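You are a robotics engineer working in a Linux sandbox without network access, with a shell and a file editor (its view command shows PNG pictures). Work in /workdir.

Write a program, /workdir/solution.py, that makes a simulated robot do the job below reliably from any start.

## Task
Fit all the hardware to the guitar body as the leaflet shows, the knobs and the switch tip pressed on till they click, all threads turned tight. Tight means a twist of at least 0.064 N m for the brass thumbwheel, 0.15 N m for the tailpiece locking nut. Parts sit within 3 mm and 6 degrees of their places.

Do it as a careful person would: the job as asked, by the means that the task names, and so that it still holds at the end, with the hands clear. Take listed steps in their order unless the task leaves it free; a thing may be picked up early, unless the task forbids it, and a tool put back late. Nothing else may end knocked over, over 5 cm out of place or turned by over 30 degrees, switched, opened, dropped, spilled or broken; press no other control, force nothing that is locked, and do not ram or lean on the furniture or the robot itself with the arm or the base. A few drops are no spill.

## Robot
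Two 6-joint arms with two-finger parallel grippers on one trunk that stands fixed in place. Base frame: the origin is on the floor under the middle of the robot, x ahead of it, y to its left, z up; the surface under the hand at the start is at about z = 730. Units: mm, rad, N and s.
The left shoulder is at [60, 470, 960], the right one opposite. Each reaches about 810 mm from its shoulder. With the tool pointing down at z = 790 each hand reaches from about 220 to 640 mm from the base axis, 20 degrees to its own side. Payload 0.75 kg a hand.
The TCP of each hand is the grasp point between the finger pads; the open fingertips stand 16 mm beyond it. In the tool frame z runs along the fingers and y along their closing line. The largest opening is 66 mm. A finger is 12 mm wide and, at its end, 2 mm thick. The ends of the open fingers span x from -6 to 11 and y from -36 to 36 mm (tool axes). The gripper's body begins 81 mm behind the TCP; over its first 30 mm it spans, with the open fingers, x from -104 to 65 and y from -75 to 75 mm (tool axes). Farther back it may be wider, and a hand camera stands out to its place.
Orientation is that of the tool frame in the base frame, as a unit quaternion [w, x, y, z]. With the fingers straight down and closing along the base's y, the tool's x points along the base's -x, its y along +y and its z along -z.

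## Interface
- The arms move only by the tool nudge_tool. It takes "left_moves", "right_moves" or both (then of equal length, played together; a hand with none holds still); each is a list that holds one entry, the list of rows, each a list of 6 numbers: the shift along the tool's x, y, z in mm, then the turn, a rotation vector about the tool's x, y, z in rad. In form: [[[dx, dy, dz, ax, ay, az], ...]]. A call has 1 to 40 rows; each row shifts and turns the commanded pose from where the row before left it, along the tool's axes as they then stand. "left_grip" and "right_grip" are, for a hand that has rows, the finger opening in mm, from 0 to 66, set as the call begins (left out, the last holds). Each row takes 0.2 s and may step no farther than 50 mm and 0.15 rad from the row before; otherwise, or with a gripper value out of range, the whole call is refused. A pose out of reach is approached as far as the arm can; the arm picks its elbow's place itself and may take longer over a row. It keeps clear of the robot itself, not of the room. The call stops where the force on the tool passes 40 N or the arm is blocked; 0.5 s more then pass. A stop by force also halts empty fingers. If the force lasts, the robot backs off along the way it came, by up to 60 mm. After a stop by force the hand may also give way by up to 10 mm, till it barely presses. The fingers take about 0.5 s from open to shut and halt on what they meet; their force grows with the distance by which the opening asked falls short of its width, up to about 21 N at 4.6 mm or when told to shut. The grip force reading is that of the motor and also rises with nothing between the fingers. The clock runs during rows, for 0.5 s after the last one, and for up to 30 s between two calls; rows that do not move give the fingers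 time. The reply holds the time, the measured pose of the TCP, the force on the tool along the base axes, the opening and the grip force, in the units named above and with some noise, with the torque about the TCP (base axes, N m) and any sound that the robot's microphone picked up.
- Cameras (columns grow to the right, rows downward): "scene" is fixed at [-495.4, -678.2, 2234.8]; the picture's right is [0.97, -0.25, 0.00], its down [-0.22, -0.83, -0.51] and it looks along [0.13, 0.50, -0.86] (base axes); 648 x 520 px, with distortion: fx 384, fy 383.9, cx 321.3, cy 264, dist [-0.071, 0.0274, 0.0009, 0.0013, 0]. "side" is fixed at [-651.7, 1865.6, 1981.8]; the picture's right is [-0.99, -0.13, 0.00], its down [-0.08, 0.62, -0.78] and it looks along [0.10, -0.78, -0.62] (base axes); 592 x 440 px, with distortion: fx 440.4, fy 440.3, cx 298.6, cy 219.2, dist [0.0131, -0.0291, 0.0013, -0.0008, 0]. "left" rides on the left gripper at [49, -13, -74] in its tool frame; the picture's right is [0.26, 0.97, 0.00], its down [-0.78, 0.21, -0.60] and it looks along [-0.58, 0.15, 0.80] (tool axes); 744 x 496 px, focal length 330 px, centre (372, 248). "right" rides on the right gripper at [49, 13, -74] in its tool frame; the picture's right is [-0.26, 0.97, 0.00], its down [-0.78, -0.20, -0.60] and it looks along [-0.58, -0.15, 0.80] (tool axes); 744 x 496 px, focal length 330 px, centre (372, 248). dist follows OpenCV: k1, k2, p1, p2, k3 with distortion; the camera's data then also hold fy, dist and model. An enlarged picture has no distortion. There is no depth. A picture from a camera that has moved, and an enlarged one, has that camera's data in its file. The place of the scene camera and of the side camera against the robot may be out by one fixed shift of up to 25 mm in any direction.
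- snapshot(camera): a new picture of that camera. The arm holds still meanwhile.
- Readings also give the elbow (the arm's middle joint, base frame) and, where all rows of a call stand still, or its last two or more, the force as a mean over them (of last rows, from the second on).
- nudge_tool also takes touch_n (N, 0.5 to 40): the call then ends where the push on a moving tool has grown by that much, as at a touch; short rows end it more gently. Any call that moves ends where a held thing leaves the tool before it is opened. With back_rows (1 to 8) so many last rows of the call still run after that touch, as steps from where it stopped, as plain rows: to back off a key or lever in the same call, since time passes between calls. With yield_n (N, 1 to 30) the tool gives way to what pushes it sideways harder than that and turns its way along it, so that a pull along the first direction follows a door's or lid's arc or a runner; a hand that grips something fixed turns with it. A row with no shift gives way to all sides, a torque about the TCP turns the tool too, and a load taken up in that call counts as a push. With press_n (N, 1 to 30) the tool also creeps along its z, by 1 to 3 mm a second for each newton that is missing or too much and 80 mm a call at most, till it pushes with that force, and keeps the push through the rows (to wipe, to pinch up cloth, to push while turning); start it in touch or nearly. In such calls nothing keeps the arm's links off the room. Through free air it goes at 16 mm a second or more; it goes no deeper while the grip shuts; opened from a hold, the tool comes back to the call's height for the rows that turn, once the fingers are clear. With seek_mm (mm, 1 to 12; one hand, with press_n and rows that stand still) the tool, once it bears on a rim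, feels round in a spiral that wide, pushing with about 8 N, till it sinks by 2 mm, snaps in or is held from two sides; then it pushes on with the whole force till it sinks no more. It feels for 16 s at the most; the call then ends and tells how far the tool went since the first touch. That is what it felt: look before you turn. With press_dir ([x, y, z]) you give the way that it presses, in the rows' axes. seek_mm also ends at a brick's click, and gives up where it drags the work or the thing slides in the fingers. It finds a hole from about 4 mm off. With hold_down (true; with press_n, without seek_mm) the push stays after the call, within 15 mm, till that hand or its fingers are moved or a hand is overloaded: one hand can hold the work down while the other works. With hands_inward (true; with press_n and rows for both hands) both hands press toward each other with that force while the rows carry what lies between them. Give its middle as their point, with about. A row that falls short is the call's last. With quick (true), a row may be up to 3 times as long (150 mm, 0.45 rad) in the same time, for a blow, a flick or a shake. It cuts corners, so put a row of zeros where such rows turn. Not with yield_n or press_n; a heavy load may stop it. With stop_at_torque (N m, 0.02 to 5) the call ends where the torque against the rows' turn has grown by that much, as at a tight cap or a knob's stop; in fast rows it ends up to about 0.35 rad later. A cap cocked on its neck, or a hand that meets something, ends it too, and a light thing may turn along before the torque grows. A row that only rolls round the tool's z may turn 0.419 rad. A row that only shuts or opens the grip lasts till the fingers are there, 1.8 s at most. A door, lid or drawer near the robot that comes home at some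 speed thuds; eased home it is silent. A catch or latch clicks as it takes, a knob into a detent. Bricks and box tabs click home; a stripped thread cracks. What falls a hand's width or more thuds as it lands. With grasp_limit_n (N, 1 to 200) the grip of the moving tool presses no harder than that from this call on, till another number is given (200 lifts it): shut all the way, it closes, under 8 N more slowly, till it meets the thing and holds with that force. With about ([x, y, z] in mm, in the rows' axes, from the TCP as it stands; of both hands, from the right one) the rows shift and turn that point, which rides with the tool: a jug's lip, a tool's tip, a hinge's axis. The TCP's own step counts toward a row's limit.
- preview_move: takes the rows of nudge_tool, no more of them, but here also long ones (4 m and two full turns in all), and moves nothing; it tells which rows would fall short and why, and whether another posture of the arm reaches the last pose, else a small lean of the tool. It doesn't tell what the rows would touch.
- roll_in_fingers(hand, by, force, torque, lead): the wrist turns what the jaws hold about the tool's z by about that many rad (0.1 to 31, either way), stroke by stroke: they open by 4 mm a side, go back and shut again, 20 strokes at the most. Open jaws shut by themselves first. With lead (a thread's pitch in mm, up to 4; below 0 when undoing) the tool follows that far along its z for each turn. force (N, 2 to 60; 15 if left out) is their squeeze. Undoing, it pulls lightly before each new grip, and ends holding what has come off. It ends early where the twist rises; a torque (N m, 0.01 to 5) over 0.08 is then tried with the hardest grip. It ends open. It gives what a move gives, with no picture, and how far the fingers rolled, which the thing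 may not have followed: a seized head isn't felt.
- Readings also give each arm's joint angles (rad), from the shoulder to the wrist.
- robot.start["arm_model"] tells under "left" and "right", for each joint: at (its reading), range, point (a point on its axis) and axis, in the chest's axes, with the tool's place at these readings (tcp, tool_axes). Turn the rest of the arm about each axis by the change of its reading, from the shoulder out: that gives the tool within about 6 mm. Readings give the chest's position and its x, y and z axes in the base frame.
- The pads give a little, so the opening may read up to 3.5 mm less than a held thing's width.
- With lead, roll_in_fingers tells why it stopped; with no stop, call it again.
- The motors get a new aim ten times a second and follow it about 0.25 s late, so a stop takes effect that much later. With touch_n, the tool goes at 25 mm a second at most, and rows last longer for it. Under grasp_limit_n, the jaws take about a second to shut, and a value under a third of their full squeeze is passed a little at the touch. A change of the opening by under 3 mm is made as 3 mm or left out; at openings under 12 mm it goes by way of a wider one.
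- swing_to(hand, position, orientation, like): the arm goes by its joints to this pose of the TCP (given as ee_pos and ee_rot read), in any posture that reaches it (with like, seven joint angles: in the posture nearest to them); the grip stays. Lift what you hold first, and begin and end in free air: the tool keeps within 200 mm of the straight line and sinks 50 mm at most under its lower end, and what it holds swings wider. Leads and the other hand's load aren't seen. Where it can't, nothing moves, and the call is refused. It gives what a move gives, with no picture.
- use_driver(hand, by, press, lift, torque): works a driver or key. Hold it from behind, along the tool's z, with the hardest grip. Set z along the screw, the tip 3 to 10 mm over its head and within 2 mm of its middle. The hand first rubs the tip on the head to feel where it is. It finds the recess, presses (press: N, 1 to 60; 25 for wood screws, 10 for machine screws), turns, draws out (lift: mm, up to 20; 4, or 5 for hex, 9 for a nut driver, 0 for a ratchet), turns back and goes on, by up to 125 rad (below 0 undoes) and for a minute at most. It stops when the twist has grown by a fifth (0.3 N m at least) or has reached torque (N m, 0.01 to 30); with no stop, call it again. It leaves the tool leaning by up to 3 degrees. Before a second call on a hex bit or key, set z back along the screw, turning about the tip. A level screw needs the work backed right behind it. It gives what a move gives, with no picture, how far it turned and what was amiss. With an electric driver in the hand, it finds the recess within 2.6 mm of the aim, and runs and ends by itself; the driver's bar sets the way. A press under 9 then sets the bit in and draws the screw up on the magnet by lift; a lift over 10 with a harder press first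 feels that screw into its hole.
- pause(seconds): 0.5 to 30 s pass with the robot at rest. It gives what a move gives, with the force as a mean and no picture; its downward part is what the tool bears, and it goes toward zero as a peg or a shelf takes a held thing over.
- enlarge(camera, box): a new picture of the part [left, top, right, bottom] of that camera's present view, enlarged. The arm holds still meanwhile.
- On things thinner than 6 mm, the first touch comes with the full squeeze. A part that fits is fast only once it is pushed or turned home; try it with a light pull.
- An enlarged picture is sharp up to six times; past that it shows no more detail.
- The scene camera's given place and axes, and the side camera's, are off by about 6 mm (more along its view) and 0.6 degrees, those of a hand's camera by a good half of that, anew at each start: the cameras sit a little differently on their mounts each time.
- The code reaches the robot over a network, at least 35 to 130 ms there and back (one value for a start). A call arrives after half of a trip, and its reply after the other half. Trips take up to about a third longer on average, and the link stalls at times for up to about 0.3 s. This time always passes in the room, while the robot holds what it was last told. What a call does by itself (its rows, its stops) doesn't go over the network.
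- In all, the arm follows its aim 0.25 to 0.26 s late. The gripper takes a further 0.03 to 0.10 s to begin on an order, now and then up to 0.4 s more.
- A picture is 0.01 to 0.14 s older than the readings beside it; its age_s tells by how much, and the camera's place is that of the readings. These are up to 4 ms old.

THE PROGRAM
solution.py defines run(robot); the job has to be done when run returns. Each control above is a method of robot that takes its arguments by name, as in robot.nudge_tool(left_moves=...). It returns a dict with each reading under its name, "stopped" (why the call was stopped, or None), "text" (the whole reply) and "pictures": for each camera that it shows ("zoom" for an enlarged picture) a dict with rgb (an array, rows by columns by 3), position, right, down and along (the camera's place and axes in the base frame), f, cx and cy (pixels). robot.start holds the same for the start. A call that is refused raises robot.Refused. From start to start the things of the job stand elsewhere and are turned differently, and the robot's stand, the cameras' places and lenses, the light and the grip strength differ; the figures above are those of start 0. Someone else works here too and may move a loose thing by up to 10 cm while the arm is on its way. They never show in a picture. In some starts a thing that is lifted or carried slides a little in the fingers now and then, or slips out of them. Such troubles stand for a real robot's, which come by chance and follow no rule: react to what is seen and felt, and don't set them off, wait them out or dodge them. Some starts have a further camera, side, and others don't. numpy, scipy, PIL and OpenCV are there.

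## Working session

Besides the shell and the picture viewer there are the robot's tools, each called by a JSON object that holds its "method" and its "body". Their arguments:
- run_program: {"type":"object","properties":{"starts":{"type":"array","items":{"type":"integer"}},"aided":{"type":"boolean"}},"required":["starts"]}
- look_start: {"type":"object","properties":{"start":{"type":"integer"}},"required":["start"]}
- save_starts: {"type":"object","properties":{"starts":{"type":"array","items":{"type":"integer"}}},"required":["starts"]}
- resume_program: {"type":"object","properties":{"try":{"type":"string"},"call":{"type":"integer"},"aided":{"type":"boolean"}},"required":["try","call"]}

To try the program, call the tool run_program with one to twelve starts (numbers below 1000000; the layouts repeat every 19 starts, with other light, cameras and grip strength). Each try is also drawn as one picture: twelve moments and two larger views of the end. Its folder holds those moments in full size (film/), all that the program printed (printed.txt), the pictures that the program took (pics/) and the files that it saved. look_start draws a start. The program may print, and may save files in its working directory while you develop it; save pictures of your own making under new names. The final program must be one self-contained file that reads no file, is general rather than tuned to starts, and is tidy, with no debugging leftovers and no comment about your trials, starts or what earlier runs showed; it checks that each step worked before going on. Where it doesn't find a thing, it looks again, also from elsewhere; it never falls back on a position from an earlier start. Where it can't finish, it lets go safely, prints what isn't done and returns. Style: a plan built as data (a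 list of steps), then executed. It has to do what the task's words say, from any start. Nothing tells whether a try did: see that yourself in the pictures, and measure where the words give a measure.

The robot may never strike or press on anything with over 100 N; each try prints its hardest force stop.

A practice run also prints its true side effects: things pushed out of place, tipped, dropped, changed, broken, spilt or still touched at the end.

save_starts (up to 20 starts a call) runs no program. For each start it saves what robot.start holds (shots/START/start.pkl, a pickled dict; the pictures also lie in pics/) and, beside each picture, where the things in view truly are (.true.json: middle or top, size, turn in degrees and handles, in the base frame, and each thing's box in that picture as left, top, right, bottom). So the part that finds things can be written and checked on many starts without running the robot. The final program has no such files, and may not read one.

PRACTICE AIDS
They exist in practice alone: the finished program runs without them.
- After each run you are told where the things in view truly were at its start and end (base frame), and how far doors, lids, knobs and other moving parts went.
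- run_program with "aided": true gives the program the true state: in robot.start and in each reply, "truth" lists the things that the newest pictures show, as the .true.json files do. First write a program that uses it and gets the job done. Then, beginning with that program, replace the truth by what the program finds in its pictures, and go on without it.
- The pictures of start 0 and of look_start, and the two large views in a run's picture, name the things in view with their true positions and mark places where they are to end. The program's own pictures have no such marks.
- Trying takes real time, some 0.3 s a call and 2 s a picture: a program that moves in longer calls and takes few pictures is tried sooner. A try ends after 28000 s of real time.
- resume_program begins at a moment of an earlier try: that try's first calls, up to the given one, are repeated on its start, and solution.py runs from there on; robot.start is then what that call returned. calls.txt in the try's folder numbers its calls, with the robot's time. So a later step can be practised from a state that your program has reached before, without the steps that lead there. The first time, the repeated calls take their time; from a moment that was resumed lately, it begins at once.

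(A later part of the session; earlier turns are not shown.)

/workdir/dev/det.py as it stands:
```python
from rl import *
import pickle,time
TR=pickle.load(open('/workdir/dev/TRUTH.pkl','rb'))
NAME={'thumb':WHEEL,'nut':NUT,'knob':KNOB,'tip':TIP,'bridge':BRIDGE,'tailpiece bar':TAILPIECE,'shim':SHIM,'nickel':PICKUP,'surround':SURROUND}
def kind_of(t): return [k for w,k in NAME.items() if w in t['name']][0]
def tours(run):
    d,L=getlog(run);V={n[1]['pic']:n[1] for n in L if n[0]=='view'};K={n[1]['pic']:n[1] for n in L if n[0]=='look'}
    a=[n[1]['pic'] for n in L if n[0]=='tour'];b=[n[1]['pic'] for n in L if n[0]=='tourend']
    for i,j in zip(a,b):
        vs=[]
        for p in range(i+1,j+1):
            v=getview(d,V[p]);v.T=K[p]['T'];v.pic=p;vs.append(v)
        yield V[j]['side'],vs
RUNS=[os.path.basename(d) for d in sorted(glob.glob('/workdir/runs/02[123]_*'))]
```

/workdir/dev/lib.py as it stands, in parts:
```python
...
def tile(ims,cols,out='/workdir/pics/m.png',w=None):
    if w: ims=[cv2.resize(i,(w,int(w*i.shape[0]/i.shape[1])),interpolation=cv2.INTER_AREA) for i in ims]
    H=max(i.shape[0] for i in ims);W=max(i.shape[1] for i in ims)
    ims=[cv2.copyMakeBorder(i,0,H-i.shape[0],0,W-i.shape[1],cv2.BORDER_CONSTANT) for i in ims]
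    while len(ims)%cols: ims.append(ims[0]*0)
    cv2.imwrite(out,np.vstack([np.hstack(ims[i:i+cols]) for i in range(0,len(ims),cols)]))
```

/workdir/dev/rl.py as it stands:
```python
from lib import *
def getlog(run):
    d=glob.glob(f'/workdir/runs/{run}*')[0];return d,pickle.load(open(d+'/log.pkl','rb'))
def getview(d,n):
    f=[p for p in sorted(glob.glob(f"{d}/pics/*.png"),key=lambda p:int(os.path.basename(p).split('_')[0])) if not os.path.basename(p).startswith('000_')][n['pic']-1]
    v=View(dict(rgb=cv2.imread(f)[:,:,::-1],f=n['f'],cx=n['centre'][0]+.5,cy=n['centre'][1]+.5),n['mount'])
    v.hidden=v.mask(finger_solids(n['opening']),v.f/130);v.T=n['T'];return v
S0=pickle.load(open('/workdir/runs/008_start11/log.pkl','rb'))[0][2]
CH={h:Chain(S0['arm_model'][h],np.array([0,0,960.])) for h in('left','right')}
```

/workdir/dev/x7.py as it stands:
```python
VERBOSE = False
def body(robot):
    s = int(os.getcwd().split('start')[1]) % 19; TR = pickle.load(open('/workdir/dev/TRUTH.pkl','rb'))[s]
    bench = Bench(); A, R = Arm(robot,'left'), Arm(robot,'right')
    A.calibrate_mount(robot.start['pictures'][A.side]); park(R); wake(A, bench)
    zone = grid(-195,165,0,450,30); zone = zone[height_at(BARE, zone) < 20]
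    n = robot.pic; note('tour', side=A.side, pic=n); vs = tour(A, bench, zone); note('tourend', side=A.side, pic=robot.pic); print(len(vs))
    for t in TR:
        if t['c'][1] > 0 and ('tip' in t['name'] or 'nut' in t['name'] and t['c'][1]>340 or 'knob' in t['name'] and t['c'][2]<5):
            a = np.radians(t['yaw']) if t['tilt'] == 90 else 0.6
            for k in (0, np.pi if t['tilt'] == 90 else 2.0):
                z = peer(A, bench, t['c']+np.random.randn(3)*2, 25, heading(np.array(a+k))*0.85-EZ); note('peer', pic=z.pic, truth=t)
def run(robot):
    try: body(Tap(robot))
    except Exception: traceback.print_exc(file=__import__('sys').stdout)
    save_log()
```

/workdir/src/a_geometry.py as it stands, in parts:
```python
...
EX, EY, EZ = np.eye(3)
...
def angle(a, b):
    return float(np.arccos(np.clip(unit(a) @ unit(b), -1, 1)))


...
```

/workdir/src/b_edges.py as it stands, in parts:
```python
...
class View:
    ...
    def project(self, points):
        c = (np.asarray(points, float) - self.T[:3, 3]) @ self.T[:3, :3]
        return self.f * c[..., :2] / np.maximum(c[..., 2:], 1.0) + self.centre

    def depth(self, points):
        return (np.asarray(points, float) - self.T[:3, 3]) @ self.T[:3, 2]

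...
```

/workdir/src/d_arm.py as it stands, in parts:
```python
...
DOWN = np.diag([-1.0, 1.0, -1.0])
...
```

{"method": "run_program", "body": {"starts": [40,43,44,45,48,52,55,56]}}

```text
start 40: the program ran to its end; ended at 66 s after 32 calls; force stops 0; side effects: none; picture: runs/024_start40/film.png
truly, at the start (base frame, mm): maple pickup shim middle [389.0, -258.0, 743.0], turned -90.0 degrees; nickel pickup middle [490.0, -258.0, 749.0], turned -90.0 degrees; pickup surround middle [600.0, -258.0, 750.0], turned -90.0 degrees; maple pickup shim middle [321.0, -371.0, 740.0], turned 0.0 degrees; nickel pickup middle [508.0, -362.0, 749.0], turned -147.0 degrees; pickup surround middle [600.0, -334.0, 750.0], turned -90.0 degrees; six-saddle bridge middle [582.0, 290.0, 752.0], turned 0.0 degrees; tailpiece bar middle [628.0, 290.0, 754.0], turned 0.0 degrees; brass thumbwheel middle [532.0, 340.0, 749.0], turned 90.0 degrees; tailpiece locking nut middle [480.0, 328.0, 745.0], turned 90.0 degrees; brass thumbwheel middle [532.0, 288.0, 749.0], turned 90.0 degrees; tailpiece locking nut middle [480.0, 276.0, 745.0], turned 90.0 degrees; white volume knob middle [418.0, 381.0, 742.0], turned 102.0 degrees; white volume knob middle [437.0, 330.0, 746.0], turned -62.0 degrees; black tone knob middle [373.0, 250.0, 746.0], turned -141.0 degrees; black tone knob middle [425.0, 230.0, 746.0], turned -85.0 degrees
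truly, at the end (base frame, mm): maple pickup shim middle [389.0, -258.0, 743.0], turned -90.0 degrees; nickel pickup middle [490.0, -258.0, 749.0], turned -90.0 degrees; pickup surround middle [600.0, -258.0, 750.0], turned -90.0 degrees; maple pickup shim middle [321.0, -371.0, 740.0], turned 0.0 degrees; nickel pickup middle [508.0, -362.0, 749.0], turned -147.0 degrees; pickup surround middle [600.0, -334.0, 750.0], turned -90.0 degrees; six-saddle bridge middle [582.0, 290.0, 752.0], turned 0.0 degrees; tailpiece bar middle [628.0, 290.0, 754.0], turned 0.0 degrees; tailpiece locking nut middle [480.0, 328.0, 745.0], turned 90.0 degrees; tailpiece locking nut middle [480.0, 276.0, 745.0], turned 90.0 degrees; white volume knob middle [418.0, 381.0, 742.0], turned 102.0 degrees; white volume knob middle [437.0, 330.0, 746.0], turned -62.0 degrees; black tone knob middle [373.0, 250.0, 746.0], turned -141.0 degrees; black tone knob middle [425.0, 230.0, 746.0], turned -85.0 degrees; switch tip middle [370.0, 384.0, 735.0], turned 12.0 degrees; pickup carton middle [504.0, 305.0, 535.0], turned -90.0 degrees
7

start 43: the program ran to its end; ended at 97 s after 43 calls; force stops 0; side effects: none; picture: runs/024_start43/film.png
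truly, at the start (base frame, mm): maple pickup shim middle [389.0, -308.0, 743.0], turned -90.0 degrees; nickel pickup middle [490.0, -308.0, 749.0], turned -90.0 degrees; pickup surround middle [600.0, -308.0, 750.0], turned -90.0 degrees; maple pickup shim middle [339.0, -414.0, 743.0], turned 79.0 degrees; nickel pickup middle [628.0, -453.0, 740.0], turned -93.0 degrees; pickup surround middle [600.0, -384.0, 750.0], turned -90.0 degrees; six-saddle bridge middle [582.0, 240.0, 752.0], turned 0.0 degrees; tailpiece bar middle [628.0, 240.0, 754.0], turned 0.0 degrees; brass thumbwheel middle [532.0, 290.0, 749.0], turned 90.0 degrees; tailpiece locking nut middle [484.0, 335.0, 739.0], turned -1.0 degrees; brass thumbwheel middle [532.0, 238.0, 749.0], turned 90.0 degrees; tailpiece locking nut middle [480.0, 226.0, 745.0], turned 90.0 degrees; white volume knob middle [331.0, 310.0, 746.0], turned -176.0 degrees; white volume knob middle [403.0, 286.0, 746.0], turned 119.0 degrees; black tone knob middle [414.0, 336.0, 737.0], turned -79.0 degrees; black tone knob middle [334.0, 218.0, 746.0], turned 56.0 degrees
truly, at the end (base frame, mm): maple pickup shim middle [389.0, -308.0, 743.0], turned -90.0 degrees; nickel pickup middle [490.0, -308.0, 749.0], turned -90.0 degrees; pickup surround middle [600.0, -308.0, 750.0], turned -90.0 degrees; maple pickup shim middle [339.0, -414.0, 743.0], turned 79.0 degrees; nickel pickup middle [628.0, -453.0, 740.0], turned -93.0 degrees; pickup surround middle [600.0, -384.0, 750.0], turned -90.0 degrees; six-saddle bridge middle [582.0, 240.0, 752.0], turned 0.0 degrees; tailpiece bar middle [628.0, 240.0, 754.0], turned 0.0 degrees; brass thumbwheel middle [532.0, 290.0, 749.0], turned 90.0 degrees; tailpiece locking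 nut middle [484.0, 335.0, 739.0], turned -1.0 degrees; white volume knob middle [331.0, 310.0, 746.0], turned -176.0 degrees; white volume knob middle [403.0, 286.0, 746.0], turned 119.0 degrees; black tone knob middle [414.0, 336.0, 737.0], turned -79.0 degrees; black tone knob middle [334.0, 218.0, 746.0], turned 56.0 degrees; switch tip middle [456.0, 339.0, 735.0], turned 176.0 degrees; sunburst guitar body middle [499.0, -50.0, 771.0], turned -90.0 degrees
6

start 44: the program ran to its end; ended at 125 s after 58 calls; force stops 0; side effects: none; picture: runs/024_start44/film.png
truly, at the start (base frame, mm): maple pickup shim middle [358.0, -273.0, 743.0], turned 16.0 degrees; nickel pickup middle [453.0, -260.0, 749.0], turned -63.0 degrees; pickup surround middle [550.0, -258.0, 750.0], turned -90.0 degrees; maple pickup shim middle [351.0, -361.0, 743.0], turned -126.0 degrees; nickel pickup middle [451.0, -388.0, 745.0], turned 88.0 degrees; pickup surround middle [550.0, -334.0, 750.0], turned -90.0 degrees; six-saddle bridge middle [532.0, 290.0, 752.0], turned 0.0 degrees; tailpiece bar middle [578.0, 290.0, 754.0], turned 0.0 degrees; brass thumbwheel middle [482.0, 340.0, 749.0], turned 90.0 degrees; tailpiece locking nut middle [443.0, 332.0, 745.0], turned -150.0 degrees; brass thumbwheel middle [482.0, 288.0, 749.0], turned 90.0 degrees; tailpiece locking nut middle [430.0, 276.0, 745.0], turned 90.0 degrees; white volume knob middle [302.0, 340.0, 746.0], turned 71.0 degrees; white volume knob middle [269.0, 215.0, 742.0], turned -98.0 degrees; black tone knob middle [480.0, 388.0, 737.0], turned 93.0 degrees; black tone knob middle [373.0, 388.0, 737.0], turned 63.0 degrees
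truly, at the end (base frame, mm): maple pickup shim middle [358.0, -273.0, 743.0], turned 16.0 degrees; nickel pickup middle [453.0, -260.0, 749.0], turned -63.0 degrees; pickup surround middle [550.0, -258.0, 750.0], turned -90.0 degrees; maple pickup shim middle [351.0, -361.0, 743.0], turned -126.0 degrees; nickel pickup middle [451.0, -388.0, 745.0], turned 88.0 degrees; pickup surround middle [550.0, -334.0, 750.0], turned -90.0 degrees; six-saddle bridge middle [532.0, 290.0, 752.0], turned 0.0 degrees; tailpiece bar middle [578.0, 290.0, 754.0], turned 0.0 degrees; brass thumbwheel middle [482.0, 340.0, 749.0], turned 90.0 degrees; tailpiece locking nut middle [443.0, 332.0, 745.0], turned -150.0 degrees; brass thumbwheel middle [482.0, 288.0, 749.0], turned 90.0 degrees; tailpiece locking nut middle [430.0, 276.0, 745.0], turned 90.0 degrees; white volume knob middle [302.0, 340.0, 746.0], turned 71.0 degrees; white volume knob middle [269.0, 215.0, 742.0], turned -98.0 degrees; black tone knob middle [480.0, 388.0, 737.0], turned 93.0 degrees; black tone knob middle [373.0, 388.0, 737.0], turned 63.0 degrees
6

start 45: the program ran to its end; ended at 107 s after 47 calls; force stops 0; side effects: none; picture: runs/024_start45/film.png
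truly, at the start (base frame, mm): maple pickup shim middle [451.0, -140.0, 743.0], turned 79.0 degrees; nickel pickup middle [461.0, -302.0, 740.0], turned -82.0 degrees; pickup surround middle [550.0, -158.0, 750.0], turned -90.0 degrees; maple pickup shim middle [339.0, -188.0, 743.0], turned 170.0 degrees; nickel pickup middle [440.0, -234.0, 749.0], turned -90.0 degrees; pickup surround middle [550.0, -234.0, 750.0], turned -90.0 degrees; six-saddle bridge middle [532.0, 390.0, 752.0], turned 0.0 degrees; tailpiece bar middle [578.0, 390.0, 754.0], turned 0.0 degrees; brass thumbwheel middle [482.0, 440.0, 749.0], turned 90.0 degrees; tailpiece locking nut middle [440.0, 486.0, 739.0], turned 2.0 degrees; brass thumbwheel middle [482.0, 388.0, 749.0], turned 90.0 degrees; tailpiece locking nut middle [430.0, 405.0, 745.0], turned 69.0 degrees; white volume knob middle [371.0, 336.0, 746.0], turned -138.0 degrees; white volume knob middle [285.0, 399.0, 746.0], turned 143.0 degrees; black tone knob middle [270.0, 154.0, 742.0], turned -17.0 degrees; black tone knob middle [317.0, 329.0, 746.0], turned 69.0 degrees
truly, at the end (base frame, mm): maple pickup shim middle [451.0, -140.0, 743.0], turned 79.0 degrees; nickel pickup middle [461.0, -302.0, 740.0], turned -82.0 degrees; pickup surround middle [550.0, -158.0, 750.0], turned -90.0 degrees; maple pickup shim middle [339.0, -188.0, 743.0], turned 170.0 degrees; nickel pickup middle [440.0, -234.0, 749.0], turned -90.0 degrees; pickup surround middle [550.0, -234.0, 750.0], turned -90.0 degrees; six-saddle bridge middle [532.0, 390.0, 752.0], turned 0.0 degrees; tailpiece bar middle [578.0, 390.0, 754.0], turned 0.0 degrees; brass thumbwheel middle [482.0, 440.0, 749.0], turned 90.0 degrees; tailpiece locking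 nut middle [440.0, 486.0, 739.0], turned 2.0 degrees; brass thumbwheel middle [482.0, 388.0, 749.0], turned 90.0 degrees; tailpiece locking nut middle [430.0, 405.0, 745.0], turned 69.0 degrees; white volume knob middle [371.0, 336.0, 746.0], turned -138.0 degrees; white volume knob middle [285.0, 399.0, 746.0], turned 143.0 degrees; black tone knob middle [270.0, 154.0, 742.0], turned -17.0 degrees; black tone knob middle [317.0, 329.0, 746.0], turned 69.0 degrees
  look l p10 c21 sup 0.77 n20 [0.11 0.11 0.12] [0.02 0.09 0.06] sd [0.7  0.73 0.81]
8

start 48: the program ran to its end; ended at 115 s after 58 calls; force stops 0; side effects: none; picture: runs/024_start48/film.png
truly, at the start (base frame, mm): maple pickup shim middle [339.0, -208.0, 743.0], turned -90.0 degrees; nickel pickup middle [440.0, -208.0, 749.0], turned -90.0 degrees; pickup surround middle [550.0, -208.0, 750.0], turned -90.0 degrees; maple pickup shim middle [307.0, -315.0, 743.0], turned 167.0 degrees; nickel pickup middle [445.0, -354.0, 740.0], turned 110.0 degrees; pickup surround middle [550.0, -284.0, 750.0], turned -90.0 degrees; six-saddle bridge middle [532.0, 340.0, 752.0], turned 0.0 degrees; tailpiece bar middle [578.0, 340.0, 754.0], turned 0.0 degrees; brass thumbwheel middle [482.0, 390.0, 749.0], turned 90.0 degrees; tailpiece locking nut middle [427.0, 429.0, 740.0], turned 158.0 degrees; brass thumbwheel middle [482.0, 338.0, 749.0], turned 90.0 degrees; tailpiece locking nut middle [430.0, 326.0, 745.0], turned 90.0 degrees; white volume knob middle [346.0, 435.0, 737.0], turned -161.0 degrees; white volume knob middle [265.0, 167.0, 737.0], turned -151.0 degrees; black tone knob middle [280.0, 295.0, 746.0], turned 138.0 degrees; black tone knob middle [267.0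, 439.0, 737.0], turned -175.0 degrees
truly, at the end (base frame, mm): maple pickup shim middle [339.0, -208.0, 743.0], turned -90.0 degrees; nickel pickup middle [440.0, -208.0, 749.0], turned -90.0 degrees; pickup surround middle [550.0, -208.0, 750.0], turned -90.0 degrees; maple pickup shim middle [307.0, -315.0, 743.0], turned 167.0 degrees; nickel pickup middle [445.0, -354.0, 740.0], turned 110.0 degrees; pickup surround middle [550.0, -284.0, 750.0], turned -90.0 degrees; six-saddle bridge middle [532.0, 340.0, 752.0], turned 0.0 degrees; tailpiece bar middle [578.0, 340.0, 754.0], turned 0.0 degrees; white volume knob middle [346.0, 435.0, 737.0], turned -161.0 degrees; white volume knob middle [265.0, 167.0, 737.0], turned -151.0 degrees; black tone knob middle [280.0, 295.0, 746.0], turned 138.0 degrees; black tone knob middle [267.0, 439.0, 737.0], turned -175.0 degrees; sunburst guitar body middle [449.0, 50.0, 771.0], turned -90.0 degrees; teal job board middle [444.0, 50.0, 740.0], turned -90.0 degrees; yellow power plug middle [543.0, -499.0, 736.0], turned 92.0 degrees; white power plug middle [582.0, -464.0, 736.0], turned 91.0 degrees
7

start 52: the program ran to its end; ended at 72 s after 37 calls; force stops 0; side effects: none; picture: runs/024_start52/film.png
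truly, at the start (base frame, mm): maple pickup shim middle [339.0, -208.0, 743.0], turned -90.0 degrees; nickel pickup middle [440.0, -208.0, 749.0], turned -90.0 degrees; pickup surround middle [550.0, -208.0, 750.0], turned -90.0 degrees; maple pickup shim middle [313.0, -314.0, 743.0], turned 31.0 degrees; nickel pickup middle [440.0, -284.0, 749.0], turned -90.0 degrees; pickup surround middle [550.0, -284.0, 750.0], turned -90.0 degrees; six-saddle bridge middle [532.0, 340.0, 752.0], turned 0.0 degrees; tailpiece bar middle [578.0, 340.0, 754.0], turned 0.0 degrees; brass thumbwheel middle [482.0, 390.0, 749.0], turned 90.0 degrees; tailpiece locking nut middle [417.0, 348.0, 745.0], turned -101.0 degrees; brass thumbwheel middle [482.0, 338.0, 749.0], turned 90.0 degrees; tailpiece locking nut middle [455.0, 437.0, 739.0], turned 6.0 degrees; white volume knob middle [361.0, 282.0, 746.0], turned -167.0 degrees; white volume knob middle [388.0, 407.0, 746.0], turned 69.0 degrees; black tone knob middle [305.0, 320.0, 746.0], turned 74.0 degrees; black tone knob middle [413.0, 305.0, 746.0], turned 54.0 degrees
truly, at the end (base frame, mm): maple pickup shim middle [339.0, -208.0, 743.0], turned -90.0 degrees; nickel pickup middle [440.0, -208.0, 749.0], turned -90.0 degrees; pickup surround middle [550.0, -208.0, 750.0], turned -90.0 degrees; maple pickup shim middle [313.0, -314.0, 743.0], turned 31.0 degrees; nickel pickup middle [440.0, -284.0, 749.0], turned -90.0 degrees; pickup surround middle [550.0, -284.0, 750.0], turned -90.0 degrees; six-saddle bridge middle [532.0, 340.0, 752.0], turned 0.0 degrees; tailpiece bar middle [578.0, 340.0, 754.0], turned 0.0 degrees; brass thumbwheel middle [482.0, 390.0, 749.0], turned 90.0 degrees; tailpiece locking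 nut middle [417.0, 348.0, 745.0], turned -101.0 degrees; brass thumbwheel middle [482.0, 338.0, 749.0], turned 90.0 degrees; tailpiece locking nut middle [455.0, 437.0, 739.0], turned 6.0 degrees; white volume knob middle [361.0, 282.0, 746.0], turned -167.0 degrees; white volume knob middle [388.0, 407.0, 746.0], turned 69.0 degrees; black tone knob middle [305.0, 320.0, 746.0], turned 74.0 degrees; black tone knob middle [413.0, 305.0, 746.0], turned 54.0 degrees
7

start 55: the program ran to its end; ended at 75 s after 38 calls; force stops 0; side effects: none; picture: runs/024_start55/film.png
truly, at the start (base frame, mm): maple pickup shim middle [439.0, -158.0, 743.0], turned -90.0 degrees; nickel pickup middle [540.0, -158.0, 749.0], turned -90.0 degrees; pickup surround middle [650.0, -158.0, 750.0], turned -90.0 degrees; maple pickup shim middle [392.0, -286.0, 740.0], turned -52.0 degrees; nickel pickup middle [562.0, -304.0, 740.0], turned 66.0 degrees; pickup surround middle [650.0, -234.0, 750.0], turned -90.0 degrees; six-saddle bridge middle [632.0, 390.0, 752.0], turned 0.0 degrees; tailpiece bar middle [678.0, 390.0, 754.0], turned 0.0 degrees; brass thumbwheel middle [582.0, 440.0, 749.0], turned 90.0 degrees; tailpiece locking nut middle [530.0, 428.0, 745.0], turned 90.0 degrees; brass thumbwheel middle [582.0, 388.0, 749.0], turned 90.0 degrees; tailpiece locking nut middle [546.0, 367.0, 745.0], turned 175.0 degrees; white volume knob middle [476.0, 365.0, 746.0], turned -14.0 degrees; white volume knob middle [365.0, 330.0, 737.0], turned -77.0 degrees; black tone knob middle [423.0, 351.0, 746.0], turned 156.0 degrees; black tone knob middle [370.0, 422.0, 742.0], turned 176.0 degrees
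truly, at the end (base frame, mm): maple pickup shim middle [439.0, -158.0, 743.0], turned -90.0 degrees; nickel pickup middle [540.0, -158.0, 749.0], turned -90.0 degrees; pickup surround middle [650.0, -158.0, 750.0], turned -90.0 degrees; maple pickup shim middle [392.0, -286.0, 740.0], turned -52.0 degrees; nickel pickup middle [562.0, -304.0, 740.0], turned 66.0 degrees; pickup surround middle [650.0, -234.0, 750.0], turned -90.0 degrees; six-saddle bridge middle [632.0, 390.0, 752.0], turned 0.0 degrees; tailpiece bar middle [678.0, 390.0, 754.0], turned 0.0 degrees; white volume knob middle [476.0, 365.0, 746.0], turned -14.0 degrees; white volume knob middle [365.0, 330.0, 737.0], turned -77.0 degrees; black tone knob middle [423.0, 351.0, 746.0], turned 156.0 degrees; black tone knob middle [370.0, 422.0, 742.0], turned 176.0 degrees; switch tip middle [487.0, 468.0, 744.0], turned 117.0 degrees; sunburst guitar body middle [549.0, 100.0, 771.0], turned -90.0 degrees; teal job board middle [544.0, 100.0, 740.0], turned -90.0 degrees; mailer left inner wall middle [526.0, 289.0, 525.0], turned to -0.0 degrees (shut 90.0, open 0.0)
truly, parts that move: mailer left inner wall turns from 90 (shut) to 0 (open) degrees: -0 at the start, -0 to -0 on the way, -0 at the end; mailer front wall turns from 90 (shut) to 0 (open) degrees: 0 at the start, 0 to 0 on the way, 0 at the end; mailer left front ear turns from 90 (shut) to 0 (open) degrees: -0 at the start, -0 to -0 on the way, -0 at the end; mailer left outer wall turns from 90 (shut) to 0 (open) degrees: -0 at the start, -0 to -0 on the way, -0 at the end; mailer right front ear turns from 90 (shut) to 0 (open) degrees: -0 at the start, -0 to -0 on the way, -0 at the end
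7

start 56: the program ran to its end; ended at 131 s after 64 calls; force stops 0; side effects: none; picture: runs/024_start56/film.png
truly, at the start (base frame, mm): maple pickup shim middle [294.0, -214.0, 743.0], turned -114.0 degrees; nickel pickup middle [440.0, -208.0, 749.0], turned -90.0 degrees; pickup surround middle [550.0, -208.0, 750.0], turned -90.0 degrees; maple pickup shim middle [301.0, -336.0, 740.0], turned 157.0 degrees; nickel pickup middle [441.0, -340.0, 745.0], turned 100.0 degrees; pickup surround middle [550.0, -284.0, 750.0], turned -90.0 degrees; six-saddle bridge middle [532.0, 340.0, 752.0], turned 0.0 degrees; tailpiece bar middle [578.0, 340.0, 754.0], turned 0.0 degrees; brass thumbwheel middle [482.0, 390.0, 749.0], turned 90.0 degrees; tailpiece locking nut middle [430.0, 378.0, 745.0], turned 90.0 degrees; brass thumbwheel middle [482.0, 338.0, 749.0], turned 90.0 degrees; tailpiece locking nut middle [471.0, 439.0, 739.0], turned -176.0 degrees; white volume knob middle [271.0, 437.0, 737.0], turned -75.0 degrees; white volume knob middle [264.0, 220.0, 737.0], turned -79.0 degrees; black tone knob middle [262.0, 355.0, 737.0], turned 167.0 degrees; black tone knob middle [402.0, 438.0, 737.0], turned -69.0 degrees
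truly, at the end (base frame, mm): maple pickup shim middle [294.0, -214.0, 743.0], turned -114.0 degrees; nickel pickup middle [440.0, -208.0, 749.0], turned -90.0 degrees; pickup surround middle [550.0, -208.0, 750.0], turned -90.0 degrees; maple pickup shim middle [301.0, -336.0, 740.0], turned 157.0 degrees; nickel pickup middle [441.0, -340.0, 745.0], turned 100.0 degrees; pickup surround middle [550.0, -284.0, 750.0], turned -90.0 degrees; six-saddle bridge middle [532.0, 340.0, 752.0], turned 0.0 degrees; tailpiece bar middle [578.0, 340.0, 754.0], turned 0.0 degrees; brass thumbwheel middle [482.0, 390.0, 749.0], turned 90.0 degrees; tailpiece locking nut middle [430.0, 378.0, 745.0], turned 90.0 degrees; brass thumbwheel middle [482.0, 338.0, 749.0], turned 90.0 degrees; tailpiece locking nut middle [471.0, 439.0, 739.0], turned -176.0 degrees; white volume knob middle [271.0, 437.0, 737.0], turned -75.0 degrees; white volume knob middle [264.0, 220.0, 737.0], turned -79.0 degrees; black tone knob middle [262.0, 355.0, 737.0], turned 167.0 degrees; black tone knob middle [402.0, 438.0, 737.0], turned -69.0 degrees
7
```

```bash
cd /workdir
cat >> dev/det.py <<'E'
def peers():
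    for run in [os.path.basename(d) for d in sorted(glob.glob('/workdir/runs/024_*'))]:
        d,L=getlog(run);V={n[1]['pic']:n[1] for n in L if n[0]=='view'};P=[n[1] for n in L if n[0]=='peer']
        for a,b in zip(P[::2],P[1::2]): yield run,a['truth'],[getview(d,V[x['pic']]) for x in (a,b)]
E
cat > /tmp/v.py <<'E'
from det import *
ims=[]
for run,t,vs in peers():
    if 'knob' in t['name'] and len(ims)%3: continue
    for v in vs:
        r=int(17*v.f/v.depth(t['c'])); im=cv2.getRectSubPix(v.rgb[:,:,::-1].copy(),(2*r,2*r),tuple(v.project([t['c']])[0]))
        im=cv2.resize(im,(190,190),interpolation=cv2.INTER_AREA);cv2.putText(im,run[-2:]+' %.0f'%np.degrees(angle(v.T[:3,3]-t['c'],EZ)),(2,14),0,.5,(0,255,0));ims.append(im)
print(len(ims),v.f);tile(ims,8)
E
cd dev; PYTHONPATH=$PYTHONPATH:. python3 /tmp/v.py
```

```text
30 1322.1
```

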